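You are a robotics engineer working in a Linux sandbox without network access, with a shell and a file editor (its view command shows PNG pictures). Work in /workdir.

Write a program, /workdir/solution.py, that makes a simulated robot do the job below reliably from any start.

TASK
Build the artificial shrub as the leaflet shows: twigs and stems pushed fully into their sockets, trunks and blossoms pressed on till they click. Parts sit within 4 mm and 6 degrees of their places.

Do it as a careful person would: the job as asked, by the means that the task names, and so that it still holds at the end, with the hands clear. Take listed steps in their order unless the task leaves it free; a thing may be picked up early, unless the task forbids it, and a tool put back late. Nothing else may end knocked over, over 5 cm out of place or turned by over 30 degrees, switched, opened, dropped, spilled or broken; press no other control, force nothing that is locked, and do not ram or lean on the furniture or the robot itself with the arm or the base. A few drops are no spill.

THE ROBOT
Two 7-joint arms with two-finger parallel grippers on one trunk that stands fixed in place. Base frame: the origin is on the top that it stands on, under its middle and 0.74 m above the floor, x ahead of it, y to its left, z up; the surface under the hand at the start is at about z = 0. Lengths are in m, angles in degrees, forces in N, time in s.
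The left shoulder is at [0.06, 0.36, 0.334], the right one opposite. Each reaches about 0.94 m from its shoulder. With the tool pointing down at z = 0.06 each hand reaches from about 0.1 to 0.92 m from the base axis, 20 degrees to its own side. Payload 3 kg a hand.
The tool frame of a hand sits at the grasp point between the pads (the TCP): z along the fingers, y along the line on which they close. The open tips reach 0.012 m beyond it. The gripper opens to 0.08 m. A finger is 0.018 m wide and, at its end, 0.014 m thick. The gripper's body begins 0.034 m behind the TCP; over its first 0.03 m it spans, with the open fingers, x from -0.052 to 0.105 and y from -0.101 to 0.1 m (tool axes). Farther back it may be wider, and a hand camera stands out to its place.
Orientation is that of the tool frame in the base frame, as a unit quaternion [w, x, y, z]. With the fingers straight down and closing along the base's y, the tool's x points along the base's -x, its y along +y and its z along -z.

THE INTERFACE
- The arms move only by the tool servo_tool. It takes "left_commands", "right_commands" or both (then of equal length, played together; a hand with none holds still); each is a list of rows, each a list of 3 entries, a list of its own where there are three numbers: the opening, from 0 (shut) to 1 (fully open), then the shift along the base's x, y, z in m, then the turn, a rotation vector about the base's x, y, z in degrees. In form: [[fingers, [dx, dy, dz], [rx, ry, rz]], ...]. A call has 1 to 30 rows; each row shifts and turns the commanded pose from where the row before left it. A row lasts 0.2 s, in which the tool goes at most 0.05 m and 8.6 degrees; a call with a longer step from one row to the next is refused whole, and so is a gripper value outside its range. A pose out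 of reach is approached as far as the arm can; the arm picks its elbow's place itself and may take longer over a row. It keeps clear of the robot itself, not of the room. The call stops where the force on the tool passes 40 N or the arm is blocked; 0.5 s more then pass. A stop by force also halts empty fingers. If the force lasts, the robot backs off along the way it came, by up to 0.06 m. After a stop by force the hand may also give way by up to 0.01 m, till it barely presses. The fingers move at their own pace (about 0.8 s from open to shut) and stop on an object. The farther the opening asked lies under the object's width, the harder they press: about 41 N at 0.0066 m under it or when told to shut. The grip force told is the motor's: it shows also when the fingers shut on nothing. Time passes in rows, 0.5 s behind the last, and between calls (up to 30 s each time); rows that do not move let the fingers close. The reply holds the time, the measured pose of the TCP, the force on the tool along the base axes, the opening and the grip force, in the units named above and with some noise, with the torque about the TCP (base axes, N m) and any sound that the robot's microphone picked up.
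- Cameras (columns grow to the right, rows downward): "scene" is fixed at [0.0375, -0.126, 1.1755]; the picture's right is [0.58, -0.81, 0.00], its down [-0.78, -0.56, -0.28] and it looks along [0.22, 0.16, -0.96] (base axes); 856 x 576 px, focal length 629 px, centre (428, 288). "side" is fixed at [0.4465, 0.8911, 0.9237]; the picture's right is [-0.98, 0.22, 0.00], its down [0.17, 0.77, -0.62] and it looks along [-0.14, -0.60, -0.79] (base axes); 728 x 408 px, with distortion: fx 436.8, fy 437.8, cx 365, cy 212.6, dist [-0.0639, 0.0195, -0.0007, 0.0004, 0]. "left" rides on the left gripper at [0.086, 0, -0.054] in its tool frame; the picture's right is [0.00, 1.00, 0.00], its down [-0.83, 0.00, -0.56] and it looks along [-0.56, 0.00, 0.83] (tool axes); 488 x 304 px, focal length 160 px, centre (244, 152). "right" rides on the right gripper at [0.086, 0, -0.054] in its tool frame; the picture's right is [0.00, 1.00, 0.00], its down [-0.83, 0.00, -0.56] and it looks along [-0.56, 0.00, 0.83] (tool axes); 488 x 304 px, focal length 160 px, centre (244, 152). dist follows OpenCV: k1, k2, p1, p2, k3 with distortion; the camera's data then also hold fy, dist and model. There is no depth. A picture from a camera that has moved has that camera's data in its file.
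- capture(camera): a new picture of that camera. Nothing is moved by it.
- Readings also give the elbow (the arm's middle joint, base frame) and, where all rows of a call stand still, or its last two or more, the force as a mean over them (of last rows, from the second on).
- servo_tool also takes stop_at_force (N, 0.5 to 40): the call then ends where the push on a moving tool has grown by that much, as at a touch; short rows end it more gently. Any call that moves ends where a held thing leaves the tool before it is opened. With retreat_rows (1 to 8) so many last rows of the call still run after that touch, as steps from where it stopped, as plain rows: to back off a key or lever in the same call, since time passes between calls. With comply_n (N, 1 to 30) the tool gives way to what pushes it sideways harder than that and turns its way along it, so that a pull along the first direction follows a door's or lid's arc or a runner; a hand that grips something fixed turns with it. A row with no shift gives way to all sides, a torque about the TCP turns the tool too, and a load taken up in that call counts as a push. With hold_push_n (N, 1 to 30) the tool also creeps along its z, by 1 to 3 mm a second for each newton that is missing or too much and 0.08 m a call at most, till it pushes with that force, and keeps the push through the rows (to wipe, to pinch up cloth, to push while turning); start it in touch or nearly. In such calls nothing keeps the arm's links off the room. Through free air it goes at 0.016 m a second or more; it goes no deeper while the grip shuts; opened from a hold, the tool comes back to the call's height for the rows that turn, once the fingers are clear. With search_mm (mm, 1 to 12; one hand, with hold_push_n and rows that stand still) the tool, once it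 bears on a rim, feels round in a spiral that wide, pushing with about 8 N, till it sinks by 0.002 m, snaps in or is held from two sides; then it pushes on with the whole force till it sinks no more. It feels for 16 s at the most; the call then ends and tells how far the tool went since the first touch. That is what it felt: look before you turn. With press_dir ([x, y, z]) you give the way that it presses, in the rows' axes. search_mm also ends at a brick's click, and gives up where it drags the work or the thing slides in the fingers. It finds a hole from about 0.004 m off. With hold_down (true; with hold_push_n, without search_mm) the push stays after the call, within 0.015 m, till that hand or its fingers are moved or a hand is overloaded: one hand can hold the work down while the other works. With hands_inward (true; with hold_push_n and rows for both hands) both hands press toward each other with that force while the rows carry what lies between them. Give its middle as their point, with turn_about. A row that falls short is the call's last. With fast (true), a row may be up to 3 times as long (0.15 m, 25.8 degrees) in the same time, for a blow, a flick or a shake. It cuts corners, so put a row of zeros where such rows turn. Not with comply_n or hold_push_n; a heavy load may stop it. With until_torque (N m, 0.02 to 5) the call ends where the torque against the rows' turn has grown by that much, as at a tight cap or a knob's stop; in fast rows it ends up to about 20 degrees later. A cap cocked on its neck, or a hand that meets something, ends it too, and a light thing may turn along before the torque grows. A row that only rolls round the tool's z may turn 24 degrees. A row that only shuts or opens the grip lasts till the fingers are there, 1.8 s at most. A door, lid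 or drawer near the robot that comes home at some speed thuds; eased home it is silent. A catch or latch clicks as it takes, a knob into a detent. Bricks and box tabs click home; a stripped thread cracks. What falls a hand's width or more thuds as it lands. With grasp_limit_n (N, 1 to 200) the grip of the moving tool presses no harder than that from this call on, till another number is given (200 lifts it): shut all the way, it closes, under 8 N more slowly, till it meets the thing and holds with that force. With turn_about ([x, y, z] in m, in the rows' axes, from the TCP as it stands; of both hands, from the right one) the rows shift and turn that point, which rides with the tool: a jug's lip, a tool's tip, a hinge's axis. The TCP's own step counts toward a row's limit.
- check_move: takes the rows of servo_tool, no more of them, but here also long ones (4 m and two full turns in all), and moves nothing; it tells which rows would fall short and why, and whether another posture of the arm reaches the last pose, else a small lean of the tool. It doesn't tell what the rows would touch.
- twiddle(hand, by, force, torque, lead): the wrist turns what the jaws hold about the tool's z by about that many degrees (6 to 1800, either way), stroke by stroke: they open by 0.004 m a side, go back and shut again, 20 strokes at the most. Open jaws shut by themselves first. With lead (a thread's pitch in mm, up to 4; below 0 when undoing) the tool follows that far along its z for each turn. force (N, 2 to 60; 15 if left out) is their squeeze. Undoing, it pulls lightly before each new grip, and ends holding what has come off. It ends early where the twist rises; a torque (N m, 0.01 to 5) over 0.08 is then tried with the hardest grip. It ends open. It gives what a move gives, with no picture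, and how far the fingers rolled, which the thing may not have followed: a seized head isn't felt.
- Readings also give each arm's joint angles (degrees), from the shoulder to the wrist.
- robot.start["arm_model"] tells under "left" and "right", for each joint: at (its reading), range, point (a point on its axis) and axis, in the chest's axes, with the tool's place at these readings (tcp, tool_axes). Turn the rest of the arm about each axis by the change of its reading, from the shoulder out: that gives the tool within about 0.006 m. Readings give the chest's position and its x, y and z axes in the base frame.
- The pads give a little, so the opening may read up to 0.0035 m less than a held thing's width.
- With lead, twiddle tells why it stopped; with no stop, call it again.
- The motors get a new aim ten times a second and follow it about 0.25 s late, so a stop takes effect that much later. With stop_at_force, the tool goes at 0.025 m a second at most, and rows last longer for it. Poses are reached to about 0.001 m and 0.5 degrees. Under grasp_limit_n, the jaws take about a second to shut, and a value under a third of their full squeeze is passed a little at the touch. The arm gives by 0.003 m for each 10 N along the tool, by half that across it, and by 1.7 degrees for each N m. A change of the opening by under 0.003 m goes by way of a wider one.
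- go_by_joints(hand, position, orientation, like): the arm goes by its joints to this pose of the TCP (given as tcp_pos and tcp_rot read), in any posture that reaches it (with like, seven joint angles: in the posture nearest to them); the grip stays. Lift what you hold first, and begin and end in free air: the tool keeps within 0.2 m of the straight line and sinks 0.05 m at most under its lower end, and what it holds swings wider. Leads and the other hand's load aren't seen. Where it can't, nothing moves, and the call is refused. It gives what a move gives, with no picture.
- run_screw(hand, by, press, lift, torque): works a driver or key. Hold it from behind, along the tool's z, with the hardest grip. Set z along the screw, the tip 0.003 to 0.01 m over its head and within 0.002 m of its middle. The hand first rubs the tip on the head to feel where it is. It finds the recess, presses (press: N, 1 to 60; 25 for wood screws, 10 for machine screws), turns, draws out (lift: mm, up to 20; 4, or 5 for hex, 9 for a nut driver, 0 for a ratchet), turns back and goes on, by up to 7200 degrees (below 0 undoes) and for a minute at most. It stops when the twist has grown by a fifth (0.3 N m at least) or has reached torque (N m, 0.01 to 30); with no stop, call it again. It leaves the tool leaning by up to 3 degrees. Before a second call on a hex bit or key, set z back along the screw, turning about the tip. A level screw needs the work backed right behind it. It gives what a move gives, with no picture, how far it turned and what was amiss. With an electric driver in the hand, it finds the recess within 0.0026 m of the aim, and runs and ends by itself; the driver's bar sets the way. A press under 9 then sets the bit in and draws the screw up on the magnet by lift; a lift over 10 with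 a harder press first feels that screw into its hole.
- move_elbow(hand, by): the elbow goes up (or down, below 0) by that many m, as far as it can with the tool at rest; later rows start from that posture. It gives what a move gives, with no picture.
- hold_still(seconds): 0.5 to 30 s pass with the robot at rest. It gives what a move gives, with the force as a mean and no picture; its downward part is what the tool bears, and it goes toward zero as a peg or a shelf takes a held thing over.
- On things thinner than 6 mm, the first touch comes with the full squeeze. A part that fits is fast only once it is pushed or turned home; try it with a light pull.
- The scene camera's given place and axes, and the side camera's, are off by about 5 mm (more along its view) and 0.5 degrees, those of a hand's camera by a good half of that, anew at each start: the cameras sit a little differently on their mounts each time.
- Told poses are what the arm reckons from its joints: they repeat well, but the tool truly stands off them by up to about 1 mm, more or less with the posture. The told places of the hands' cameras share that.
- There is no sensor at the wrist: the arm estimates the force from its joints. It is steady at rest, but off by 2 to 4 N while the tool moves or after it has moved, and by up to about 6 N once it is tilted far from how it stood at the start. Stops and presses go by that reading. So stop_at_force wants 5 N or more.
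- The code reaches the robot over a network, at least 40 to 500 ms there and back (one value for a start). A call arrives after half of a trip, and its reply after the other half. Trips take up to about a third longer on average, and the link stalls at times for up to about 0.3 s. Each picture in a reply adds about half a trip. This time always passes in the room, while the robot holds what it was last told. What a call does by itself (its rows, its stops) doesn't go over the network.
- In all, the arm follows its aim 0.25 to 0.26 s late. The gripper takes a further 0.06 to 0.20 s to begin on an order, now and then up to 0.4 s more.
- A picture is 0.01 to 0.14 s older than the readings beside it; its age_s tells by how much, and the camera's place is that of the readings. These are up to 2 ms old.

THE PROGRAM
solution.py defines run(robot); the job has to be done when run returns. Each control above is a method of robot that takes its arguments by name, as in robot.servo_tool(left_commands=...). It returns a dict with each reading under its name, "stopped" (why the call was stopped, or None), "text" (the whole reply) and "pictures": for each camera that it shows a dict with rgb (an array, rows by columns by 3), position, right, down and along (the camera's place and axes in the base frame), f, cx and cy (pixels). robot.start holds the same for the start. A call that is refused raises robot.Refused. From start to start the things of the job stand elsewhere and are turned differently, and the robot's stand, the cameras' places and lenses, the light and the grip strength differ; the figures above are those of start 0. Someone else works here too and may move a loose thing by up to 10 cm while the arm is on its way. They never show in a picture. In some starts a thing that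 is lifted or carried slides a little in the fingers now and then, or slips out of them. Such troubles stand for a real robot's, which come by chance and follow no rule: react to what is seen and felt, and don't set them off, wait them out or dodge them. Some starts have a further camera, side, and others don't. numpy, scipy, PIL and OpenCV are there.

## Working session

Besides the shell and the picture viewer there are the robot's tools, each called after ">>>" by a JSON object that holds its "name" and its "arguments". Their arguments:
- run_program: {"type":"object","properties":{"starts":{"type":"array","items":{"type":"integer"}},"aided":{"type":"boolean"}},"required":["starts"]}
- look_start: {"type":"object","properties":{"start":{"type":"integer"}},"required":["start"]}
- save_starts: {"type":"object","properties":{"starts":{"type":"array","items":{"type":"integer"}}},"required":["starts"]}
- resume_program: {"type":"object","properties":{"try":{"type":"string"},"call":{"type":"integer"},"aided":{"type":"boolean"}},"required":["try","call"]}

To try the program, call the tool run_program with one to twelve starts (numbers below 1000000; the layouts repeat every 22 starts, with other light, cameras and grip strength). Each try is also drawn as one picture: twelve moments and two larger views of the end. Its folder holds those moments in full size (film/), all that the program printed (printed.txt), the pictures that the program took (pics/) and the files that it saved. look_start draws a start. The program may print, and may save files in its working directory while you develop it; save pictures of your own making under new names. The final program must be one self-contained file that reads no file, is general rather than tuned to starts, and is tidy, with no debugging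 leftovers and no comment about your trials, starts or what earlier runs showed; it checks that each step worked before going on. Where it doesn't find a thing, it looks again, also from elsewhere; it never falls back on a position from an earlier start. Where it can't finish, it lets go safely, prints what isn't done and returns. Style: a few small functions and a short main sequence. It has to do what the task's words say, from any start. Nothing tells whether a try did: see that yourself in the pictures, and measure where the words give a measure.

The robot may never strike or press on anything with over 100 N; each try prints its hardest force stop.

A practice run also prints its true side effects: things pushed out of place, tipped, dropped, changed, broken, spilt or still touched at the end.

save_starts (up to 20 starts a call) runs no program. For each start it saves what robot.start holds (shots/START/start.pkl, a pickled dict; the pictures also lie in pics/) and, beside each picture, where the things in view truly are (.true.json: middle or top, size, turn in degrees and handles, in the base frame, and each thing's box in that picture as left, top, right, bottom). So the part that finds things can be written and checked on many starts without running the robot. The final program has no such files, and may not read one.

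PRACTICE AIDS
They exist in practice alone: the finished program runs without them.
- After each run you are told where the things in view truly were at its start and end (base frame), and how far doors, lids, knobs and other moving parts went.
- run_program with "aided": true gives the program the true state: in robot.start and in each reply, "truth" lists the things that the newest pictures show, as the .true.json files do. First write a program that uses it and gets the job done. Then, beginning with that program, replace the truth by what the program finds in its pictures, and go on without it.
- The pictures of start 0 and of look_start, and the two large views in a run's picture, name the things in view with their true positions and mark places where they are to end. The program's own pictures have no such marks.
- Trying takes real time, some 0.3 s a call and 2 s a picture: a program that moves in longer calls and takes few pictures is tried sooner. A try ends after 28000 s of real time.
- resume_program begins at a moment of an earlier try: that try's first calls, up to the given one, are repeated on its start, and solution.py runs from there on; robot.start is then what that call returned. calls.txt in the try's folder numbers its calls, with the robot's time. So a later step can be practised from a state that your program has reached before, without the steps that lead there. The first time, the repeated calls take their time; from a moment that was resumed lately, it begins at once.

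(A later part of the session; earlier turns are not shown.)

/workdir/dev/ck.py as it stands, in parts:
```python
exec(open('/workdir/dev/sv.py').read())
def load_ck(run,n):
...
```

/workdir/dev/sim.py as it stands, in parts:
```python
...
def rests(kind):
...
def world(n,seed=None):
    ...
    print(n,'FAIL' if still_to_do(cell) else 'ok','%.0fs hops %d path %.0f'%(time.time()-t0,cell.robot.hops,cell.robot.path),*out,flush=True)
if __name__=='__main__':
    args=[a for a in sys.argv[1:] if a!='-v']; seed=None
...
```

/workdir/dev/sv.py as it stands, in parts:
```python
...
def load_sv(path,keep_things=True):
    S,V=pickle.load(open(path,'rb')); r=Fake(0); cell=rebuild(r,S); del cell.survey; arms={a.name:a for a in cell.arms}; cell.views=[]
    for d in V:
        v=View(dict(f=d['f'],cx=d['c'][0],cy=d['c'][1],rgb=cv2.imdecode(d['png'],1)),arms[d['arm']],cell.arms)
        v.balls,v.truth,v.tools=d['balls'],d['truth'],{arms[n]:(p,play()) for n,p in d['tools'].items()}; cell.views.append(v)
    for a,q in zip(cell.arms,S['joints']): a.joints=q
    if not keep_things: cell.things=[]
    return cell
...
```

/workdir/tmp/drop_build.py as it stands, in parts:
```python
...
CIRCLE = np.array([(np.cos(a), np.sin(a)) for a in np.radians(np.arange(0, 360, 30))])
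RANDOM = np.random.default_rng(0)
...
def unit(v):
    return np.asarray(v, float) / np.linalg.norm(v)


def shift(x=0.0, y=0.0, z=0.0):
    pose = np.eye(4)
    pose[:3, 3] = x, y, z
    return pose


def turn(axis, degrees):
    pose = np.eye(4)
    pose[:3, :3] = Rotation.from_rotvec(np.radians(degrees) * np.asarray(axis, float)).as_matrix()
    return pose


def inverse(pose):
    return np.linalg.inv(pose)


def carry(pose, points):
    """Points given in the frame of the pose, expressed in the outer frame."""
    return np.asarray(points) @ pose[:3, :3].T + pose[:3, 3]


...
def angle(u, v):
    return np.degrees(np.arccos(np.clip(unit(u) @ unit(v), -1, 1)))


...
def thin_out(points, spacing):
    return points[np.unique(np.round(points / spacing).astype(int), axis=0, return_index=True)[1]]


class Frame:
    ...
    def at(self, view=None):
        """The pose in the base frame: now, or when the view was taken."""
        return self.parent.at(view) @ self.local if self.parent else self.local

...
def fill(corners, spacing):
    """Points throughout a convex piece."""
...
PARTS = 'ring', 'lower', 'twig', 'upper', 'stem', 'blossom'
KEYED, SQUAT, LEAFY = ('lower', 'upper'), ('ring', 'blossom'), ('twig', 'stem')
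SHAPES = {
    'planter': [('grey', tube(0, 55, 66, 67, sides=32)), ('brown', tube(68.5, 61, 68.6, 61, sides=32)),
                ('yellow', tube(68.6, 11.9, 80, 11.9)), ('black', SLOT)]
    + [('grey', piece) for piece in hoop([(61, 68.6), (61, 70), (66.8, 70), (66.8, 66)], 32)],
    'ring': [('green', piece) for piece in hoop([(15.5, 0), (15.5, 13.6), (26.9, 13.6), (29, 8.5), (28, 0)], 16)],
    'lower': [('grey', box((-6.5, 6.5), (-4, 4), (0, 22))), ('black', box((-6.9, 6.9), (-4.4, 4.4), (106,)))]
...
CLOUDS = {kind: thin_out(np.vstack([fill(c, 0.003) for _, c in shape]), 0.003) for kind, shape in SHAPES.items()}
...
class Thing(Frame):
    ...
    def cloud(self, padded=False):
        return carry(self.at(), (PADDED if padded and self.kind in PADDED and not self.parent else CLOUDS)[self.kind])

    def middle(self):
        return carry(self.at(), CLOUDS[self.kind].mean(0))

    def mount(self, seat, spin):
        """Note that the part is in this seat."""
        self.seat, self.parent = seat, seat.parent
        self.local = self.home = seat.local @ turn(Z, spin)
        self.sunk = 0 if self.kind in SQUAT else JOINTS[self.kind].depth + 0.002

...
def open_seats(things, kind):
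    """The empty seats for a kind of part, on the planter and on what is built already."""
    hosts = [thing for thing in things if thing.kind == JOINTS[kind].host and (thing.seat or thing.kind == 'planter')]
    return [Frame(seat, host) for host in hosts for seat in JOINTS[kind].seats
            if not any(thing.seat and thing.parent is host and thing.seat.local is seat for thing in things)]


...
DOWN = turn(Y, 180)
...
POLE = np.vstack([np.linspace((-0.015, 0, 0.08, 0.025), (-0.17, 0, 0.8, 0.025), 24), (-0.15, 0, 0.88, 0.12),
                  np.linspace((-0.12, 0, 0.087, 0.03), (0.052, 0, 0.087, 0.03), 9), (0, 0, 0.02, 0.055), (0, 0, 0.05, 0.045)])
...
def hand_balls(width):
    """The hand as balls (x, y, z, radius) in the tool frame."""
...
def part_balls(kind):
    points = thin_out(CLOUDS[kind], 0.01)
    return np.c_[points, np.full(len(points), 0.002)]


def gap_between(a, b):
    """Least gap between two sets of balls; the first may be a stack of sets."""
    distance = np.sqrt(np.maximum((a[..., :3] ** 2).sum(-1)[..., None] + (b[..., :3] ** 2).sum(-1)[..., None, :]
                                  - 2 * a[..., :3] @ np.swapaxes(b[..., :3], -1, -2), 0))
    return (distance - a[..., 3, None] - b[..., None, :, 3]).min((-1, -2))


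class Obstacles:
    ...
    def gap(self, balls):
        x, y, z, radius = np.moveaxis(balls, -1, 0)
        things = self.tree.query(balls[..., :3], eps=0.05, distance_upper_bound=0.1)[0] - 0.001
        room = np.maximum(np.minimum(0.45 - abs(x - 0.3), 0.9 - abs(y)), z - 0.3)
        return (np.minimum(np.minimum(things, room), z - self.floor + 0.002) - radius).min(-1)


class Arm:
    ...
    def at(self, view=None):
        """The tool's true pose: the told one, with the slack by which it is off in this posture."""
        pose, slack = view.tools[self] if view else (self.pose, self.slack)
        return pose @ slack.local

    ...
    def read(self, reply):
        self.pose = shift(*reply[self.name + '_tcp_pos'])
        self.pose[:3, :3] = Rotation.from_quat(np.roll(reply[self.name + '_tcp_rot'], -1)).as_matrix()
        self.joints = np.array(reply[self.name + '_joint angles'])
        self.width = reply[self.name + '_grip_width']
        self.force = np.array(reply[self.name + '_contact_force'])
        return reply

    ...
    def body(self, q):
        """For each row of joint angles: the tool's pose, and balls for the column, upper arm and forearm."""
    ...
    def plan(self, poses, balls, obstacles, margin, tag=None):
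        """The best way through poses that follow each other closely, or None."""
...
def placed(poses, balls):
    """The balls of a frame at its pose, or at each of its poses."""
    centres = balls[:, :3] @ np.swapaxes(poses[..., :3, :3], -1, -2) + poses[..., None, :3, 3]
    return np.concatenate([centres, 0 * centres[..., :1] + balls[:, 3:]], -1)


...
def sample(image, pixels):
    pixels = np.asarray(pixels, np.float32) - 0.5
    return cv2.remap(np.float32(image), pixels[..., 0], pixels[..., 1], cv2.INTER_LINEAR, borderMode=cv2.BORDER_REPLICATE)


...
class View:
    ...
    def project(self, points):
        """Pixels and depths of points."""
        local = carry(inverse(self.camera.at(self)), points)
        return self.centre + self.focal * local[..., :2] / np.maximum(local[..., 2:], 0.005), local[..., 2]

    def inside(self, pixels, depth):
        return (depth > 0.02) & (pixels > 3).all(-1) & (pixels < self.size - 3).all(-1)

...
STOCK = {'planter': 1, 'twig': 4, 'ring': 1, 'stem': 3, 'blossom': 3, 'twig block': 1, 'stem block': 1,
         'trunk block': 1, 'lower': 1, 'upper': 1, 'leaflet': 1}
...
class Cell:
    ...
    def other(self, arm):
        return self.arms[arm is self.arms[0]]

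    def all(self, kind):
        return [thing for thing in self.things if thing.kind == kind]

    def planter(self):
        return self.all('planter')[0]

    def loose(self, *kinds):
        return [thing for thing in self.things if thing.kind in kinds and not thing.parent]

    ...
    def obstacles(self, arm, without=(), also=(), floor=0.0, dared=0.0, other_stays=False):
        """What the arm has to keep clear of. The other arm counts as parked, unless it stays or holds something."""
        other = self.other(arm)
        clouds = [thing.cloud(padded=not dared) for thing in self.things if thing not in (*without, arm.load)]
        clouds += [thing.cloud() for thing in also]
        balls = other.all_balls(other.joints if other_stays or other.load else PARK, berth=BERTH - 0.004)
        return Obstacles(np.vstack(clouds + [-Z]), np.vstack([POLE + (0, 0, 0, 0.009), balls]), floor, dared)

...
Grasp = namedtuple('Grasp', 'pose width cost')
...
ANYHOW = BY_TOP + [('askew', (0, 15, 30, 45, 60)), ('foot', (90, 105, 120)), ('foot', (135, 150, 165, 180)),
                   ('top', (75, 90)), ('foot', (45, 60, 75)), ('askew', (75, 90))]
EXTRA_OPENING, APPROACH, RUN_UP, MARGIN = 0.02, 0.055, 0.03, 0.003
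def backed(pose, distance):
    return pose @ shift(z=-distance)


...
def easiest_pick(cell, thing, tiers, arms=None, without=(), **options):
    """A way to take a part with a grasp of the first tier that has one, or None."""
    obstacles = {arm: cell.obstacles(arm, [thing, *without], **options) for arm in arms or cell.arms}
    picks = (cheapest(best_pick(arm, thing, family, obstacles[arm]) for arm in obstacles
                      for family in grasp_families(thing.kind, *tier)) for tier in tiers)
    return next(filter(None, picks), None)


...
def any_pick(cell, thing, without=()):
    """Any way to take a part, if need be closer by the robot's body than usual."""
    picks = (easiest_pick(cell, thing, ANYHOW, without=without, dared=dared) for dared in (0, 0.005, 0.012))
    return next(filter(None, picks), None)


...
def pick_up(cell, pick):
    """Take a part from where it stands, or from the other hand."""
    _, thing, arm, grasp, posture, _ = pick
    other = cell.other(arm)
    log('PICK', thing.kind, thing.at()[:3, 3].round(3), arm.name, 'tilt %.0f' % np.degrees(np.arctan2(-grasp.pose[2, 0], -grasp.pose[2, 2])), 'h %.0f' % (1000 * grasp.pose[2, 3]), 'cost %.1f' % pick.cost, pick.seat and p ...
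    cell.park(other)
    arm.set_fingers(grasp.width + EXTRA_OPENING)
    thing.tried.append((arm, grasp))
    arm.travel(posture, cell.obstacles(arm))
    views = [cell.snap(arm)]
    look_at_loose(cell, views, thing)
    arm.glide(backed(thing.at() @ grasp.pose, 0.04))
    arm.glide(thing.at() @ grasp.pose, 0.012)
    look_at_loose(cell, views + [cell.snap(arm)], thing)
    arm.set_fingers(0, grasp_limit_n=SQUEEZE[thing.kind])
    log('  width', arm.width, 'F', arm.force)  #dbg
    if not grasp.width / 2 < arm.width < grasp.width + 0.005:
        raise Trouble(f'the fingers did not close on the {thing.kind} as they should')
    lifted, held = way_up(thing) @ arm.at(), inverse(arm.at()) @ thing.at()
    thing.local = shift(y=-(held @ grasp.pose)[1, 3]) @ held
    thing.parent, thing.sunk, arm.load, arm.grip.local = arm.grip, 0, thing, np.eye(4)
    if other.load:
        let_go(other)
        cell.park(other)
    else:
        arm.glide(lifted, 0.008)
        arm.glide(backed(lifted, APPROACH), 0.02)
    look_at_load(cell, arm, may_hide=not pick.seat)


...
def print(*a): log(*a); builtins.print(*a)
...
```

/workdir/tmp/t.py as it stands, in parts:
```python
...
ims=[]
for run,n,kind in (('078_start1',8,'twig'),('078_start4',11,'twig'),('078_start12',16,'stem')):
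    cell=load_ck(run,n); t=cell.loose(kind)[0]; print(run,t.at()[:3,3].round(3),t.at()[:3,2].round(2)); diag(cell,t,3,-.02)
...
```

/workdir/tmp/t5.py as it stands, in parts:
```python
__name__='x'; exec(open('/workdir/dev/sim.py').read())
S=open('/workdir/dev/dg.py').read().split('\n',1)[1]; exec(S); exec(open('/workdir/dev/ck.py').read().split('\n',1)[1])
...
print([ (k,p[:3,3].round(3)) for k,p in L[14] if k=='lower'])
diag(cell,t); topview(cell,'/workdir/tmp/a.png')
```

```bash
cd /workdir && cat dev/off.py dev/sv.py | head -60; cat > dev/gb.py <<'P'
# graspability benchmark: python3 dev/gb.py make | run [kinds]
import sys
_argv=sys.argv; sys.argv=['x']
src=open('/workdir/dev/sim.py').read().split("if __name__")[0]; exec(src); sys.argv=_argv
def stage(cell,kind,g):
    """mount everything that comes before this kind, and some of the kind"""
    for k in PARTS[:PARTS.index(kind)+1]:
        n=STOCK[k] if k!=kind else g.integers(STOCK[k])
        for _ in range(n):
            seats=open_seats(cell.things,k); t=cell.loose(k)[g.integers(len(cell.loose(k)))]
            t.mount(seats[g.integers(len(seats))],0 if k in KEYED else g.uniform(0,360))
def case(i):
    g=np.random.default_rng(i); kind=g.choice(['ring','lower','upper']+['twig']*4+['stem']*3+['blossom']*3)
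    cell=world(int(g.integers(22))); stage(cell,kind,g); t=cell.loose(kind)[0]; R=rests(kind)
    if kind in SQUAT: R=R+[np.eye(4)]*(len(R)//2+1)
    pot=cell.planter().local[:2,3]; c0=t.local[:2,3].copy()
    col=np.vstack([a.body(a.joints)[1][0][:4] for a in cell.arms]+[POLE[-11:]])
    tree=cKDTree(np.vstack([o.cloud() for o in cell.things if o is not t]))
    def free(T):
        c=carry(T,CLOUDS[kind]); m=c.mean(0)
        if np.linalg.norm(m[:2]-pot)<.06 or not -.03<m[0]<.7 or abs(m[1]-pot[1])>.6: return False
        return tree.query(c)[0].min()>.003 and gap_between(np.c_[c,0*c[:,0]],col)>0
    while 1:
        u=g.random(); p=c0+g.normal(0,.05,2) if u<.35 else pot+g.normal(0,.12,2) if u<.75 else c0+g.normal(0,.15,2)
        T=shift(*p)@turn(Z,g.uniform(0,360))@R[g.integers(len(R))]
        if free(T): break
    d=unit(np.r_[g.normal(0,1,2),0])*.004
    for _ in range(int(g.exponential(12))):
        if free(shift(*d)@T): T=shift(*d)@T
    t.local=T; t.sunk=0; return cell,t
if __name__=='__main__':
    lo,hi=int(sys.argv[1]),int(sys.argv[2])
    for i in range(lo,hi):
        cell,t=case(i); t0=time.time(); pk=any_pick(cell,t,[o for o in cell.loose(*PARTS)])
        print(i,t.kind,'ok' if pk else 'FAIL',t.middle().round(2),'pot %.2f'%np.linalg.norm((t.middle()-cell.planter().local[:3,3])[:2]),'tilt %.0f'%angle(t.local[:3,2],Z),'%.0fs'%(time.time()-t0),flush=True)
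P
export OMP_NUM_THREADS=1 OPENBLAS_NUM_THREADS=1; (timeout 550 python3 dev/gb.py 0 150 > tmp/gb0.txt 2>&1 &) ; timeout 550 python3 dev/gb.py 150 300 > tmp/gb1.txt 2>&1; sleep 5; cat tmp/gb0.txt tmp/gb1.txt | awk '{n[$2]++; if($3=="FAIL")f[$2]++} END{for(k in n)print k,f[k]+0,n[k]}'; grep -h FAIL tmp/gb0.txt tmp/gb1.txt; tail -n2 tmp/gb0.txt
```

```text
import glob,json,pickle,time
for f in sorted(glob.glob('/workdir/src/*.py')): exec(compile(open(f).read(),f,'exec'))
exec(open('/workdir/dev/aid.py').read())
exec(open('/workdir/dev/mont.py').read())
class Fake:
    def __init__(s,n): s.start=pickle.load(open(f'/workdir/shots/{n}/start.pkl','rb'))
def all_truth(n):
    seen={}
    for f in glob.glob(f'/workdir/shots/{n}/pics/*.true.json'):
        for x in json.load(open(f))['things']: seen[(x['name'],tuple(x['centre']))]=x
    return list(seen.values())
# load a survey dump: cell, views
exec(open('/workdir/dev/off.py').read())
exec(open('/workdir/dev/hooks.py').read())
def log(*a): builtins.print(*a) if VERB else 0
VERB=False
def load_sv(path,keep_things=True):
    S,V=pickle.load(open(path,'rb')); r=Fake(0); cell=rebuild(r,S); del cell.survey; arms={a.name:a for a in cell.arms}; cell.views=[]
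    for d in V:
        v=View(dict(f=d['f'],cx=d['c'][0],cy=d['c'][1],rgb=cv2.imdecode(d['png'],1)),arms[d['arm']],cell.arms)
        v.balls,v.truth,v.tools=d['balls'],d['truth'],{arms[n]:(p,play()) for n,p in d['tools'].items()}; cell.views.append(v)
    for a,q in zip(cell.arms,S['joints']): a.joints=q
    if not keep_things: cell.things=[]
    return cell
def truths(cell):
    seen=[]
    for v in cell.views[::-1]:
        for t in v.truth:
            if t['name'] in KIND2 and not any(s['name']==t['name'] and np.linalg.norm(np.subtract(s['centre'],t['centre']))<.01 for s in seen) and t['centre'][0]<.8: seen.append(t)
    return seen
twig 2 79
lower 1 25
ring 5 17
upper 6 17
blossom 5 68
stem 7 67
4 stem FAIL [ 0.19 -0.33  0.03] pot 0.22 tilt 65 3s
23 ring FAIL [ 0.25 -0.21  0.03] pot 0.09 tilt 83 0s
37 upper FAIL [0.15 0.3  0.03] pot 0.48 tilt 58 4s
41 stem FAIL [ 0.09 -0.26  0.03] pot 0.25 tilt 132 4s
44 stem FAIL [ 0.34 -0.24  0.04] pot 0.09 tilt 180 1s
53 stem FAIL [0.15 0.31 0.04] pot 0.24 tilt 180 9s
57 ring FAIL [0.51 0.01 0.01] pot 0.25 tilt 180 0s
65 upper FAIL [0.07 0.25 0.04] pot 0.29 tilt 180 2s
69 ring FAIL [ 0.64 -0.17  0.01] pot 0.34 tilt 0 0s
72 blossom FAIL [0.26 0.15 0.01] pot 0.11 tilt 180 1s
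75 stem FAIL [ 0.17 -0.03  0.02] pot 0.15 tilt 72 2s
96 blossom FAIL [ 0.23 -0.07  0.01] pot 0.09 tilt 180 1s
112 upper FAIL [ 0.35 -0.23  0.04] pot 0.09 tilt 180 1s
157 ring FAIL [ 0.24 -0.01  0.03] pot 0.10 tilt 83 0s
160 ring FAIL [ 0.23 -0.03  0.01] pot 0.10 tilt 180 0s
175 stem FAIL [ 0.64 -0.51  0.02] pot 0.56 tilt 72 1s
176 upper FAIL [0.4  0.02 0.03] pot 0.08 tilt 128 1s
179 blossom FAIL [ 0.2  -0.3   0.02] pot 0.20 tilt 0 5s
182 blossom FAIL [ 0.34 -0.14  0.01] pot 0.10 tilt 180 1s
202 upper FAIL [0.25 0.26 0.04] pot 0.13 tilt 180 1s
206 twig FAIL [0.13 0.5  0.04] pot 0.49 tilt 91 2s
245 blossom FAIL [0.19 0.28 0.02] pot 0.18 tilt 57 2s
249 stem FAIL [ 0.23 -0.17  0.02] pot 0.09 tilt 72 2s
259 upper FAIL [0.41 0.07 0.03] pot 0.09 tilt 128 1s
264 lower FAIL [0.08 0.49 0.03] pot 0.41 tilt 70 1s
286 twig FAIL [ 0.47 -0.08  0.04] pot 0.15 tilt 101 1s
121 twig ok [0.5  0.12 0.06] pot 0.19 tilt 151 1s
122 blossom ok [ 0.42 -0.18  0.02] pot 0.25 tilt 0 1s
```

```bash
cd /workdir && python3 - <<'P'
s=open('dev/gb.py').read()
s=s.replace("R=rests(kind)\n","R=[r for r in rests(kind) if (kind in SQUAT and not (kind=='ring' and abs(r[2,2])<.5)) or abs(r[2,2])<.55]\n")
s=s.replace("g.choice(['ring','lower','upper']+['twig']*4+['stem']*3+['blossom']*3)","g.choice(['ring','lower','upper']+['twig']*4+['stem']*3+['blossom']*3)")
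s=s.replace("return tree.query(c)[0].min()>.003 and","return tree.query(c)[0].min()>.003 and not under(m) and")
s=s.replace("    def free(T):","    def under(m):\n        l=carry(inverse(cell.all('leaflet')[0].local),m) if cell.all('leaflet') else (1,1,1)\n        return abs(l[0])<.21 and -.0965<l[1]<.1\n    def free(T):")
open('dev/gb.py','w').write(s)
P
export OMP_NUM_THREADS=1 OPENBLAS_NUM_THREADS=1; (timeout 560 python3 dev/gb.py 0 350 > tmp/gb0.txt 2>&1 &) ; timeout 560 python3 dev/gb.py 350 700 > tmp/gb1.txt 2>&1; sleep 3; cat tmp/gb0.txt tmp/gb1.txt | awk '{n[$2]++; if($3=="FAIL")f[$2]++} END{for(k in n)print k,f[k]+0,n[k]}'; grep -h FAIL tmp/gb0.txt tmp/gb1.txt; tail -qn1 tmp/gb0.txt tmp/gb1.txt
```

```text
twig 9 214
lower 4 54
ring 10 48
upper 15 53
blossom 27 166
stem 21 165
4 stem FAIL [ 0.19 -0.33  0.03] pot 0.22 tilt 65 3s
23 ring FAIL [ 0.25 -0.21  0.03] pot 0.09 tilt 83 0s
41 stem FAIL [ 0.1  -0.26  0.02] pot 0.25 tilt 72 3s
44 stem FAIL [ 0.34 -0.24  0.03] pot 0.10 tilt 65 2s
57 ring FAIL [0.51 0.01 0.01] pot 0.25 tilt 180 0s
65 upper FAIL [0.07 0.25 0.03] pot 0.29 tilt 58 4s
69 ring FAIL [ 0.64 -0.17  0.01] pot 0.34 tilt 0 0s
70 stem FAIL [0.37 0.05 0.02] pot 0.11 tilt 72 1s
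72 blossom FAIL [0.26 0.15 0.01] pot 0.11 tilt 180 1s
75 stem FAIL [ 0.17 -0.03  0.02] pot 0.15 tilt 72 2s
82 stem FAIL [ 0.15 -0.31  0.02] pot 0.40 tilt 72 3s
96 blossom FAIL [ 0.23 -0.07  0.01] pot 0.09 tilt 180 1s
98 twig FAIL [ 0.16 -0.06  0.03] pot 0.18 tilt 75 1s
110 stem FAIL [ 0.33 -0.3   0.02] pot 0.15 tilt 72 1s
112 upper FAIL [ 0.35 -0.23  0.03] pot 0.08 tilt 58 1s
114 upper FAIL [0.43 0.16 0.01] pot 0.24 tilt 92 1s
115 stem FAIL [ 0.17 -0.36  0.03] pot 0.25 tilt 65 4s
124 blossom FAIL [0.23 0.27 0.02] pot 0.15 tilt 0 1s
128 stem FAIL [ 0.4  -0.14  0.02] pot 0.21 tilt 72 1s
134 blossom FAIL [ 0.51 -0.06  0.02] pot 0.22 tilt 57 1s
142 ring FAIL [0.11 0.03 0.03] pot 0.24 tilt 83 2s
148 lower FAIL [0.15 0.3  0.03] pot 0.30 tilt 115 2s
157 ring FAIL [ 0.24 -0.01  0.03] pot 0.10 tilt 83 0s
160 ring FAIL [ 0.23 -0.03  0.01] pot 0.10 tilt 180 0s
179 blossom FAIL [ 0.2  -0.3   0.02] pot 0.20 tilt 0 5s
182 blossom FAIL [ 0.34 -0.14  0.01] pot 0.10 tilt 180 1s
202 upper FAIL [0.25 0.26 0.03] pot 0.13 tilt 58 4s
206 twig FAIL [0.13 0.5  0.04] pot 0.49 tilt 91 2s
245 blossom FAIL [0.19 0.28 0.02] pot 0.18 tilt 57 2s
249 stem FAIL [ 0.23 -0.17  0.02] pot 0.09 tilt 72 2s
259 upper FAIL [0.41 0.07 0.03] pot 0.09 tilt 58 1s
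264 lower FAIL [0.08 0.49 0.03] pot 0.41 tilt 70 1s
286 twig FAIL [ 0.47 -0.08  0.04] pot 0.15 tilt 101 1s
295 upper FAIL [ 0.33 -0.28  0.01] pot 0.23 tilt 92 1s
325 ring FAIL [ 0.08 -0.03  0.01] pot 0.25 tilt 180 0s
331 lower FAIL [0.23 0.15 0.03] pot 0.09 tilt 116 0s
332 twig FAIL [ 0.26 -0.22  0.04] pot 0.09 tilt 66 2s
340 ring FAIL [ 0.3  -0.08  0.01] pot 0.13 tilt 180 0s
342 blossom FAIL [ 0.31 -0.03  0.02] pot 0.09 tilt 0 1s
351 stem FAIL [0.23 0.16 0.02] pot 0.14 tilt 72 2s
369 stem FAIL [0.28 0.28 0.03] pot 0.14 tilt 63 1s
371 blossom FAIL [ 0.08 -0.02  0.02] pot 0.29 tilt 57 2s
391 upper FAIL [0.41 0.14 0.01] pot 0.09 tilt 92 1s
396 stem FAIL [0.28 0.   0.03] pot 0.15 tilt 65 1s
412 blossom FAIL [ 0.2  -0.26  0.02] pot 0.16 tilt 0 3s
419 blossom FAIL [ 0.27 -0.01  0.02] pot 0.08 tilt 57 1s
420 stem FAIL [0.22 0.15 0.03] pot 0.10 tilt 65 2s
423 twig FAIL [0.29 0.15 0.03] pot 0.10 tilt 70 1s
424 twig FAIL [0.14 0.03 0.03] pot 0.20 tilt 75 1s
427 blossom FAIL [ 0.16 -0.37  0.02] pot 0.36 tilt 57 1s
441 stem FAIL [ 0.31 -0.23  0.02] pot 0.18 tilt 72 2s
449 blossom FAIL [0.21 0.05 0.01] pot 0.11 tilt 164 1s
450 ring FAIL [ 0.21 -0.35  0.03] pot 0.41 tilt 83 1s
451 stem FAIL [0.38 0.08 0.02] pot 0.09 tilt 72 2s
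459 twig FAIL [0.   0.08 0.04] pot 0.32 tilt 91 5s
467 upper FAIL [0.18 0.29 0.01] pot 0.20 tilt 92 1s
480 blossom FAIL [ 0.3  -0.17  0.01] pot 0.12 tilt 180 1s
499 blossom FAIL [ 0.24 -0.29  0.02] pot 0.16 tilt 0 2s
504 blossom FAIL [0.19 0.28 0.01] pot 0.19 tilt 180 3s
509 blossom FAIL [0.25 0.2  0.01] pot 0.08 tilt 180 1s
511 stem FAIL [ 0.25 -0.28  0.02] pot 0.15 tilt 72 1s
512 twig FAIL [ 0.21 -0.1   0.03] pot 0.12 tilt 75 1s
516 upper FAIL [0.18 0.27 0.01] pot 0.21 tilt 92 1s
525 stem FAIL [ 0.22 -0.08  0.02] pot 0.11 tilt 72 1s
527 blossom FAIL [ 0.09 -0.24  0.02] pot 0.45 tilt 57 1s
528 ring FAIL [ 0.22 -0.42  0.03] pot 0.48 tilt 83 1s
556 twig FAIL [ 0.42 -0.16  0.03] pot 0.15 tilt 91 1s
572 stem FAIL [0.25 0.11 0.02] pot 0.09 tilt 72 2s
574 upper FAIL [0.31 0.45 0.01] pot 0.30 tilt 92 1s
575 blossom FAIL [0.15 0.13 0.02] pot 0.17 tilt 57 1s
579 blossom FAIL [ 0.16 -0.3   0.01] pot 0.39 tilt 180 4s
580 upper FAIL [0.69 0.06 0.01] pot 0.38 tilt 92 1s
587 blossom FAIL [ 0.14 -0.3   0.02] pot 0.24 tilt 0 7s
588 lower FAIL [0.18 0.37 0.03] pot 0.35 tilt 70 1s
593 blossom FAIL [0.41 0.33 0.02] pot 0.29 tilt 57 1s
595 blossom FAIL [ 0.37 -0.14  0.01] pot 0.10 tilt 180 1s
604 upper FAIL [0.07 0.06 0.01] pot 0.25 tilt 92 1s
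615 blossom FAIL [ 0.35 -0.06  0.01] pot 0.12 tilt 180 1s
631 upper FAIL [0.15 0.09 0.01] pot 0.18 tilt 92 1s
636 upper FAIL [ 0.08 -0.02  0.01] pot 0.30 tilt 92 1s
640 blossom FAIL [ 0.29 -0.17  0.02] pot 0.12 tilt 57 1s
653 upper FAIL [0.25 0.09 0.01] pot 0.10 tilt 92 1s
663 blossom FAIL [0.33 0.05 0.02] pot 0.10 tilt 57 1s
668 stem FAIL [0.4  0.13 0.03] pot 0.11 tilt 65 2s
690 stem FAIL [ 0.45 -0.15  0.03] pot 0.13 tilt 65 1s
693 blossom FAIL [ 0.43 -0.2   0.02] pot 0.12 tilt 57 1s
349 blossom ok [0.13 0.17 0.02] pot 0.19 tilt 0 1s
699 blossom ok [-0.03 -0.57  0.02] pot 0.54 tilt 0 0s
```

```bash
cd /workdir && grep -h FAIL tmp/gb0.txt tmp/gb1.txt | awk '{print $1}' > tmp/hard.txt; cat > dev/gb2.py <<'P'
import sys
_a=sys.argv; exec(open('/workdir/dev/gb.py').read().split("if __name__=='__main__':\n    lo")[0]); sys.argv=_a
PLAY=.01
@functools.cache
def pinches(kind,count=6000):
    """Grasps anywhere on a part at which the pads meet faces opposite each other."""
    cloud=thin_out(np.vstack([fill(c,.0015) for _,c in SHAPES[kind]]),.0015); out=[]
    for i in range(count):
        pose=shift(*RANDOM.choice(cloud)); pose[:3,:3]=Rotation.random(1,RANDOM).as_matrix()[0]
        if i%3: pose=shift(z=pose[2,3])@turn(Z,RANDOM.uniform(0,360))@DOWN@turn(Y,RANDOM.uniform(0,360))
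        pose=backed(pose,RANDOM.uniform(0,.008))
        p=carry(inverse(pose),cloud); passed=p[(abs(p[:,0])<.0105)&(p[:,2]<.0125)&(abs(p[:,1])<RANDOM.choice((.012,.04)))]
        pad=passed[(abs(passed[:,0])<.007)&(passed[:,2]>-.008)&(passed[:,2]<.009)]
        if len(pad)<20: continue
        lo,hi=pad[:,1].min(),pad[:,1].max()
        if np.ptp(passed[:,1])>hi-lo+.0015 or hi-lo>.06: continue
        a,b=pad[pad[:,1]<lo+.001],pad[pad[:,1]>hi-.001]
        if cKDTree(a[:,::2]).query(b[:,::2])[0].min()>.002+.15*(hi-lo): continue
        pose=pose@shift(y=(lo+hi)/2); balls=hand_balls(hi-lo+PLAY)
        if gap_between(placed(np.array([backed(pose,d) for d in(0,.01,.02,.035)]),balls),np.c_[CLOUDS[kind],0*CLOUDS[kind][:,0]]).min()>0: out.append(Grasp(pose,hi-lo,0))
    return out
def try_pinch(cell,t,dared=.008,margin=0.0):
    n=0
    for arm in cell.arms:
        ob=cell.obstacles(arm,cell.loose(*PARTS),dared=dared)
        for g in pinches(t.kind):
            tool=t.at()@g.pose; balls=hand_balls(g.width+PLAY)
            if tool[2,2]>0 or ob.gap(placed(tool,balls))<margin: continue
            up=shift(z=.004)@tool
            if arm.plan([backed(tool,APPROACH),tool,up,backed(up,APPROACH)],balls,ob,margin):
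                n+=1; last=g
                if n>=3: return n,last
    return n,(last if n else None)
if __name__=='__main__':
    H=[int(x) for x in open('/workdir/tmp/hard.txt')][int(sys.argv[1])::2]
    for k in PARTS: t0=time.time(); print(k,len(pinches(k)),'%.0fs'%(time.time()-t0),np.percentile([g.width for g in pinches(k)],(0,25,50,75,100)).round(3))
    for i in H:
        cell,t=case(i); t0=time.time(); n,g=try_pinch(cell,t)
        print(i,t.kind,n,t.middle().round(2),'pot %.2f'%np.linalg.norm((t.middle()-cell.planter().local[:3,3])[:2]),'tilt %.0f'%angle(t.local[:3,2],Z),g and (g.pose[:3,3]*1000).round(),g and round(g.width,3),'%.0fs'%(time.time()-t0),flush=True)
P
export OMP_NUM_THREADS=1 OPENBLAS_NUM_THREADS=1; (timeout 560 python3 dev/gb2.py 0 > tmp/gc0.txt 2>&1 &) ; timeout 560 python3 dev/gb2.py 1 > tmp/gc1.txt 2>&1; sleep 20; head -6 tmp/gc0.txt; tail -qn+7 tmp/gc0.txt tmp/gc1.txt | sort -k2,2 -k3,3n | cut -c1-110
```

```text
ring 2216 17s [0.012 0.057 0.058 0.058 0.058]
lower 784 22s [0.009 0.022 0.023 0.024 0.059]
twig 563 21s [0.005 0.012 0.012 0.012 0.056]
upper 973 8s [0.008 0.015 0.017 0.02  0.059]
stem 1227 4s [0.003 0.011 0.012 0.012 0.05 ]
blossom 2314 10s [0.015 0.043 0.045 0.045 0.045]
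124 blossom 0 [0.23 0.27 0.02] pot 0.15 tilt 0 None None 1s
179 blossom 0 [ 0.2  -0.3   0.02] pot 0.20 tilt 0 None None 3s
182 blossom 0 [ 0.34 -0.14  0.01] pot 0.10 tilt 180 None None 1s
245 blossom 0 [0.19 0.28 0.02] pot 0.18 tilt 57 None None 1s
342 blossom 0 [ 0.31 -0.03  0.02] pot 0.09 tilt 0 None None 1s
371 blossom 0 [ 0.08 -0.02  0.02] pot 0.29 tilt 57 None None 2s
412 blossom 0 [ 0.2  -0.26  0.02] pot 0.16 tilt 0 None None 2s
427 blossom 0 [ 0.16 -0.37  0.02] pot 0.36 tilt 57 None None 1s
480 blossom 0 [ 0.3  -0.17  0.01] pot 0.12 tilt 180 None None 1s
504 blossom 0 [0.19 0.28 0.01] pot 0.19 tilt 180 None None 3s
509 blossom 0 [0.25 0.2  0.01] pot 0.08 tilt 180 None None 1s
587 blossom 0 [ 0.14 -0.3   0.02] pot 0.24 tilt 0 None None 3s
640 blossom 0 [ 0.29 -0.17  0.02] pot 0.12 tilt 57 None None 1s
663 blossom 0 [0.33 0.05 0.02] pot 0.10 tilt 57 None None 1s
693 blossom 0 [ 0.43 -0.2   0.02] pot 0.12 tilt 57 None None 1s
96 blossom 0 [ 0.23 -0.07  0.01] pot 0.09 tilt 180 None None 1s
615 blossom 1 [ 0.35 -0.06  0.01] pot 0.12 tilt 180 [ 0. -4. 13.] 0.045 1s
419 blossom 2 [ 0.27 -0.01  0.02] pot 0.08 tilt 57 [-6. -3. -2.] 0.023 1s
527 blossom 2 [ 0.09 -0.24  0.02] pot 0.45 tilt 57 [ 3. -5. 17.] 0.035 1s
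579 blossom 2 [ 0.16 -0.3   0.01] pot 0.39 tilt 180 [ 4. -5.  9.] 0.045 3s
595 blossom 2 [ 0.37 -0.14  0.01] pot 0.10 tilt 180 [ 4.  0. -5.] 0.023 1s
134 blossom 3 [ 0.51 -0.06  0.02] pot 0.22 tilt 57 [ 5.  0. 16.] 0.035 0s
449 blossom 3 [0.21 0.05 0.01] pot 0.11 tilt 164 [ 4. -5.  9.] 0.045 1s
499 blossom 3 [ 0.24 -0.29  0.02] pot 0.16 tilt 0 [-1.  5. 23.] 0.045 1s
575 blossom 3 [0.15 0.13 0.02] pot 0.17 tilt 57 [-2. -5. 23.] 0.045 1s
593 blossom 3 [0.41 0.33 0.02] pot 0.29 tilt 57 [-3.  1. 26.] 0.045 0s
72 blossom 3 [0.26 0.15 0.01] pot 0.11 tilt 180 [ 4.  1. 10.] 0.045 1s
588 lower 2 [0.18 0.37 0.03] pot 0.35 tilt 70 [ -3. -29.  72.] 0.017 1s
148 lower 3 [0.15 0.3  0.03] pot 0.30 tilt 115 [32.  4. 48.] 0.015 0s
264 lower 3 [0.08 0.49 0.03] pot 0.41 tilt 70 [ 0.  3. 21.] 0.024 0s
331 lower 3 [0.23 0.15 0.03] pot 0.09 tilt 116 [32. -0. 49.] 0.016 0s
142 ring 3 [0.11 0.03 0.03] pot 0.24 tilt 83 [-30.  13.  12.] 0.023 0s
157 ring 3 [ 0.24 -0.01  0.03] pot 0.10 tilt 83 [-30.  13.  12.] 0.023 0s
160 ring 3 [ 0.23 -0.03  0.01] pot 0.10 tilt 180 [ 1. -0. -0.] 0.058 0s
23 ring 3 [ 0.25 -0.21  0.03] pot 0.09 tilt 83 [-16.  23.   7.] 0.016 0s
325 ring 3 [ 0.08 -0.03  0.01] pot 0.25 tilt 180 [-10.  18.   2.] 0.049 2s
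340 ring 3 [ 0.3  -0.08  0.01] pot 0.13 tilt 180 [-1. -1. -1.] 0.058 0s
450 ring 3 [ 0.21 -0.35  0.03] pot 0.41 tilt 83 [-23.  -4.   7.] 0.016 1s
528 ring 3 [ 0.22 -0.42  0.03] pot 0.48 tilt 83 [1. 1. 5.] 0.057 0s
57 ring 3 [0.51 0.01 0.01] pot 0.25 tilt 180 [ 1. -5. -3.] 0.057 0s
69 ring 3 [ 0.64 -0.17  0.01] pot 0.34 tilt 0 [ 0. -1. 15.] 0.058 0s
110 stem 0 [ 0.33 -0.3   0.02] pot 0.15 tilt 72 None None 0s
115 stem 0 [ 0.17 -0.36  0.03] pot 0.25 tilt 65 None None 1s
249 stem 0 [ 0.23 -0.17  0.02] pot 0.09 tilt 72 None None 0s
369 stem 0 [0.28 0.28 0.03] pot 0.14 tilt 63 None None 0s
4 stem 0 [ 0.19 -0.33  0.03] pot 0.22 tilt 65 None None 1s
420 stem 0 [0.22 0.15 0.03] pot 0.10 tilt 65 None None 0s
44 stem 0 [ 0.34 -0.24  0.03] pot 0.10 tilt 65 None None 0s
511 stem 0 [ 0.25 -0.28  0.02] pot 0.15 tilt 72 None None 0s
525 stem 0 [ 0.22 -0.08  0.02] pot 0.11 tilt 72 None None 1s
690 stem 0 [ 0.45 -0.15  0.03] pot 0.13 tilt 65 None None 0s
70 stem 0 [0.37 0.05 0.02] pot 0.11 tilt 72 None None 0s
75 stem 0 [ 0.17 -0.03  0.02] pot 0.15 tilt 72 None None 1s
82 stem 0 [ 0.15 -0.31  0.02] pot 0.40 tilt 72 None None 1s
396 stem 1 [0.28 0.   0.03] pot 0.15 tilt 65 [ 6. -8. 74.] 0.037 0s
41 stem 1 [ 0.1  -0.26  0.02] pot 0.25 tilt 72 [-2.  6. 32.] 0.011 1s
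572 stem 1 [0.25 0.11 0.02] pot 0.09 tilt 72 [-24.   7.  60.] 0.004 0s
128 stem 3 [ 0.4  -0.14  0.02] pot 0.21 tilt 72 [-3. -6. 82.] 0.011 0s
351 stem 3 [0.23 0.16 0.02] pot 0.14 tilt 72 [ 3. -1. 39.] 0.012 0s
441 stem 3 [ 0.31 -0.23  0.02] pot 0.18 tilt 72 [-2. -1. 81.] 0.011 1s
451 stem 3 [0.38 0.08 0.02] pot 0.09 tilt 72 [ -5. -29.  65.] 0.004 0s
668 stem 3 [0.4  0.13 0.03] pot 0.11 tilt 65 [-2. -4. 82.] 0.011 0s
512 twig 2 [ 0.21 -0.1   0.03] pot 0.12 tilt 75 [ -3.   2. 142.] 0.024 0s
206 twig 3 [0.13 0.5  0.04] pot 0.49 tilt 91 [ -1.   6. 132.] 0.041 0s
286 twig 3 [ 0.47 -0.08  0.04] pot 0.15 tilt 101 [-31.  -1.  73.] 0.006 0s
332 twig 3 [ 0.26 -0.22  0.04] pot 0.09 tilt 66 [  2.   3. 146.] 0.03 0s
423 twig 3 [0.29 0.15 0.03] pot 0.10 tilt 70 [ -1.   6. 132.] 0.041 0s
424 twig 3 [0.14 0.03 0.03] pot 0.20 tilt 75 [  0.  -1. 138.] 0.024 0s
459 twig 3 [0.   0.08 0.04] pot 0.32 tilt 91 [ 29.   3. 111.] 0.023 1s
556 twig 3 [ 0.42 -0.16  0.03] pot 0.15 tilt 91 [-1.  7. 90.] 0.024 0s
98 twig 3 [ 0.16 -0.06  0.03] pot 0.18 tilt 75 [-7. -3. 42.] 0.012 0s
112 upper 0 [ 0.35 -0.23  0.03] pot 0.08 tilt 58 None None 0s
202 upper 0 [0.25 0.26 0.03] pot 0.13 tilt 58 None None 1s
391 upper 0 [0.41 0.14 0.01] pot 0.09 tilt 92 None None 0s
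467 upper 0 [0.18 0.29 0.01] pot 0.20 tilt 92 None None 0s
516 upper 0 [0.18 0.27 0.01] pot 0.21 tilt 92 None None 0s
580 upper 0 [0.69 0.06 0.01] pot 0.38 tilt 92 None None 0s
604 upper 0 [0.07 0.06 0.01] pot 0.25 tilt 92 None None 0s
631 upper 0 [0.15 0.09 0.01] pot 0.18 tilt 92 None None 0s
636 upper 0 [ 0.08 -0.02  0.01] pot 0.30 tilt 92 None None 0s
65 upper 0 [0.07 0.25 0.03] pot 0.29 tilt 58 None None 2s
653 upper 0 [0.25 0.09 0.01] pot 0.10 tilt 92 None None 0s
574 upper 1 [0.31 0.45 0.01] pot 0.30 tilt 92 [-0.  7.  1.] 0.015 0s
295 upper 2 [ 0.33 -0.28  0.01] pot 0.23 tilt 92 [ 1. -5. 23.] 0.024 0s
114 upper 3 [0.43 0.16 0.01] pot 0.24 tilt 92 [-1. -7. 70.] 0.015 0s
259 upper 3 [0.41 0.07 0.03] pot 0.09 tilt 58 [-0.  0. 68.] 0.015 0s
```

```bash
cd /workdir && cat > dev/gb3.py <<'P'
import sys
_a=sys.argv; exec(open('/workdir/dev/gb.py').read().split("if __name__=='__main__':\n    lo")[0]); sys.argv=_a
def sweeps(cell,thing,arm,without):
    obstacles=cell.obstacles(arm,[thing,*without],dared=.008,floor=0); cloud=thing.cloud(); body=placed(thing.at(),part_balls(thing.kind))
    others=cKDTree(np.vstack([t.cloud() for t in cell.things if t not in (thing,*without)]))
    for way,width in itertools.product(np.c_[CIRCLE,np.zeros(12)],(0,.08)):
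        if others.query(cloud+np.linspace(.005,.06,6)[:,None,None]*way)[0].min()<.002: continue
        balls=hand_balls(width); tools=np.tile(np.eye(4),(1500,1,1)); tools[:,:3,:3]=Rotation.random(1500,RANDOM).as_matrix(); tools=tools[tools[:,2,2]<-.2]
        across=(cloud-thing.middle())@np.cross(Z,way); line=cloud[abs(across)<.012]
        tip=thing.middle()*(1,1,0)+way*(((line-thing.middle())@way).min()-RANDOM.uniform(.008,.02,(len(tools),1)))+Z*RANDOM.uniform(.01,.012+line[:,2].mean(),(len(tools),1))
        tools[:,:3,3]=tip-tools[:,:3,:3]@(0,(width/2+.007)*(width>0),.005)
        ok=(obstacles.gap(placed(tools,balls))>0)&(obstacles.gap(placed(shift(*way*.06)@tools,balls))>0)
        tools=tools[ok]
        if not len(tools): continue
        tools=tools[np.minimum(gap_between(placed(tools,balls),body),gap_between(placed(backed(tools,.02),balls),body))>-.001]
        for tool in tools[:25]:
            end=shift(*way*.06)@tool
            if plan:=arm.plan([backed(tool,APPROACH),tool,end,backed(end,.02)],balls,obstacles,0):
                yield way,width,tool; break
if __name__=='__main__':
    H=[int(x) for x in open('/workdir/tmp/hard.txt')][int(sys.argv[1])::2]
    for i in H:
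        cell,t=case(i); t0=time.time(); L0=[o for o in cell.loose(*PARTS) if o is not t]; S=[s for a in cell.arms for s in sweeps(cell,t,a,L0)]; t1=time.time()-t0; old=t.local; good=[]
        ways={tuple(s[0]) for s in S}
        for w in ways:
            t.local=shift(*np.array(w)*.05)@old
            if easiest_pick(cell,t,ANYHOW,without=L0,dared=.012): good.append(w)
            if len(good)>1: break
        t.local=old
        print(i,t.kind,len(good),len(ways),'shut',len({tuple(s[0]) for s in S if not s[1]}),t.middle().round(2),'pot %.2f'%np.linalg.norm((t.middle()-cell.planter().local[:3,3])[:2]),'%.0fs'%t1,flush=True)
P
export OMP_NUM_THREADS=1 OPENBLAS_NUM_THREADS=1; (timeout 560 python3 dev/gb3.py 0 > tmp/gd0.txt 2>&1 &) ; timeout 560 python3 dev/gb3.py 1 > tmp/gd1.txt 2>&1; sleep 15; cat tmp/gd0.txt tmp/gd1.txt | sort -k2,2 -k3,3n | cut -c1-110
```

```text
124 blossom 0 0 shut 0 [0.23 0.27 0.02] pot 0.15 6s
179 blossom 0 0 shut 0 [ 0.2  -0.3   0.02] pot 0.20 16s
182 blossom 0 0 shut 0 [ 0.34 -0.14  0.01] pot 0.10 7s
245 blossom 0 0 shut 0 [0.19 0.28 0.02] pot 0.18 8s
342 blossom 0 0 shut 0 [ 0.31 -0.03  0.02] pot 0.09 4s
371 blossom 0 4 shut 2 [ 0.08 -0.02  0.02] pot 0.29 21s
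412 blossom 0 0 shut 0 [ 0.2  -0.26  0.02] pot 0.16 18s
419 blossom 0 3 shut 3 [ 0.27 -0.01  0.02] pot 0.08 6s
427 blossom 0 0 shut 0 [ 0.16 -0.37  0.02] pot 0.36 13s
480 blossom 0 0 shut 0 [ 0.3  -0.17  0.01] pot 0.12 6s
504 blossom 0 0 shut 0 [0.19 0.28 0.01] pot 0.19 17s
509 blossom 0 0 shut 0 [0.25 0.2  0.01] pot 0.08 6s
587 blossom 0 0 shut 0 [ 0.14 -0.3   0.02] pot 0.24 17s
595 blossom 0 0 shut 0 [ 0.37 -0.14  0.01] pot 0.10 4s
693 blossom 0 1 shut 0 [ 0.43 -0.2   0.02] pot 0.12 10s
499 blossom 1 2 shut 0 [ 0.24 -0.29  0.02] pot 0.16 15s
527 blossom 1 4 shut 1 [ 0.09 -0.24  0.02] pot 0.45 61s
134 blossom 2 9 shut 5 [ 0.51 -0.06  0.02] pot 0.22 10s
449 blossom 2 5 shut 2 [0.21 0.05 0.01] pot 0.11 10s
575 blossom 2 10 shut 4 [0.15 0.13 0.02] pot 0.17 16s
579 blossom 2 5 shut 2 [ 0.16 -0.3   0.01] pot 0.39 10s
615 blossom 2 6 shut 4 [ 0.35 -0.06  0.01] pot 0.12 9s
72 blossom 2 3 shut 2 [0.26 0.15 0.01] pot 0.11 11s
96 blossom 2 3 shut 1 [ 0.23 -0.07  0.01] pot 0.09 9s
148 lower 0 3 shut 2 [0.15 0.3  0.03] pot 0.30 21s
588 lower 0 7 shut 7 [0.18 0.37 0.03] pot 0.35 24s
264 lower 1 9 shut 8 [0.08 0.49 0.03] pot 0.41 10s
331 lower 2 3 shut 2 [0.23 0.15 0.03] pot 0.09 9s
160 ring 0 6 shut 6 [ 0.23 -0.03  0.01] pot 0.10 6s
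325 ring 0 7 shut 3 [ 0.08 -0.03  0.01] pot 0.25 17s
340 ring 0 4 shut 4 [ 0.3  -0.08  0.01] pot 0.13 7s
57 ring 0 12 shut 12 [0.51 0.01 0.01] pot 0.25 5s
69 ring 1 6 shut 4 [ 0.64 -0.17  0.01] pot 0.34 13s
142 ring 2 11 shut 10 [0.11 0.03 0.03] pot 0.24 16s
157 ring 2 6 shut 6 [ 0.24 -0.01  0.03] pot 0.10 7s
23 ring 2 5 shut 3 [ 0.25 -0.21  0.03] pot 0.09 7s
450 ring 2 11 shut 10 [ 0.21 -0.35  0.03] pot 0.41 11s
528 ring 2 11 shut 11 [ 0.22 -0.42  0.03] pot 0.48 53s
115 stem 0 1 shut 1 [ 0.17 -0.36  0.03] pot 0.25 17s
249 stem 0 1 shut 0 [ 0.23 -0.17  0.02] pot 0.09 6s
369 stem 0 0 shut 0 [0.28 0.28 0.03] pot 0.14 3s
4 stem 0 5 shut 3 [ 0.19 -0.33  0.03] pot 0.22 15s
41 stem 0 0 shut 0 [ 0.1  -0.26  0.02] pot 0.25 17s
44 stem 0 0 shut 0 [ 0.34 -0.24  0.03] pot 0.10 2s
511 stem 0 2 shut 1 [ 0.25 -0.28  0.02] pot 0.15 13s
572 stem 0 1 shut 0 [0.25 0.11 0.02] pot 0.09 4s
82 stem 0 0 shut 0 [ 0.15 -0.31  0.02] pot 0.40 43s
110 stem 1 1 shut 0 [ 0.33 -0.3   0.02] pot 0.15 6s
351 stem 1 5 shut 2 [0.23 0.16 0.02] pot 0.14 14s
420 stem 1 2 shut 2 [0.22 0.15 0.03] pot 0.10 7s
451 stem 1 1 shut 0 [0.38 0.08 0.02] pot 0.09 2s
525 stem 1 3 shut 2 [ 0.22 -0.08  0.02] pot 0.11 10s
70 stem 1 1 shut 0 [0.37 0.05 0.02] pot 0.11 3s
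128 stem 2 4 shut 3 [ 0.4  -0.14  0.02] pot 0.21 6s
396 stem 2 5 shut 3 [0.28 0.   0.03] pot 0.15 6s
441 stem 2 2 shut 2 [ 0.31 -0.23  0.02] pot 0.18 8s
668 stem 2 4 shut 3 [0.4  0.13 0.03] pot 0.11 5s
75 stem 2 8 shut 2 [ 0.17 -0.03  0.02] pot 0.15 17s
332 twig 0 0 shut 0 [ 0.26 -0.22  0.04] pot 0.09 5s
424 twig 0 7 shut 7 [0.14 0.03 0.03] pot 0.20 23s
459 twig 0 6 shut 6 [0.   0.08 0.04] pot 0.32 15s
423 twig 1 1 shut 1 [0.29 0.15 0.03] pot 0.10 8s
512 twig 1 4 shut 2 [ 0.21 -0.1   0.03] pot 0.12 13s
556 twig 1 1 shut 1 [ 0.42 -0.16  0.03] pot 0.15 4s
206 twig 2 9 shut 8 [0.13 0.5  0.04] pot 0.49 12s
286 twig 2 7 shut 6 [ 0.47 -0.08  0.04] pot 0.15 9s
98 twig 2 9 shut 7 [ 0.16 -0.06  0.03] pot 0.18 14s
112 upper 0 0 shut 0 [ 0.35 -0.23  0.03] pot 0.08 4s
202 upper 0 0 shut 0 [0.25 0.26 0.03] pot 0.13 7s
391 upper 0 3 shut 1 [0.41 0.14 0.01] pot 0.09 7s
467 upper 0 0 shut 0 [0.18 0.29 0.01] pot 0.20 6s
516 upper 0 0 shut 0 [0.18 0.27 0.01] pot 0.21 23s
580 upper 0 3 shut 2 [0.69 0.06 0.01] pot 0.38 13s
65 upper 0 0 shut 0 [0.07 0.25 0.03] pot 0.29 30s
653 upper 0 5 shut 5 [0.25 0.09 0.01] pot 0.10 6s
574 upper 1 2 shut 2 [0.31 0.45 0.01] pot 0.30 2s
636 upper 1 3 shut 0 [ 0.08 -0.02  0.01] pot 0.30 22s
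114 upper 2 5 shut 5 [0.43 0.16 0.01] pot 0.24 8s
259 upper 2 5 shut 3 [0.41 0.07 0.03] pot 0.09 9s
295 upper 2 4 shut 4 [ 0.33 -0.28  0.01] pot 0.23 7s
```

```bash
cd /workdir && export OMP_NUM_THREADS=1 && cat > tmp/ortho.py <<'P'
exec(open('/workdir/dev/sv.py').read())
rows=[]
for run in ('078_start1','078_start12'):
    cell=load_sv(f'/workdir/runs/{run}/sv02.pkl')
    g=np.mgrid[1.0:-.25:-.002,.85:-.85:-.002]; P=np.dstack([*g,0*g[0]]); S=[]
    for v in cell.views:
        px,d=v.project(P); im=sample(v.image,px); im[~v.inside(px,d)]=np.nan; S.append(im.astype(np.float16))
    m=np.nan_to_num(np.nanmedian(np.array(S),0)).astype(np.float32); im=np.ascontiguousarray((255*(m[...,::-1]/255)**.7).astype(np.uint8))
    for x in (-.1,0,.7,.75,.8): cv2.line(im,(0,int((1-x)/.002)),(60,int((1-x)/.002)),(0,255,255),1); cv2.line(im,(400,int((1-x)/.002)),(420,int((1-x)/.002)),(0,255,255),1); cv2.putText(im,str(x),(0,int((1-x)/.002)-2),0,.4,(0,255,255))
    rows.append(im)
cv2.imwrite('/workdir/tmp/a.png',np.hstack(rows))
P
python3 tmp/ortho.py 2>&1 | tail -3
```

```text
/workdir/tmp/ortho.py:8: RuntimeWarning: All-NaN slice encountered
  m=np.nan_to_num(np.nanmedian(np.array(S),0)).astype(np.float32); im=np.ascontiguousarray((255*(m[...,::-1]/255)**.7).astype(np.uint8))
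```

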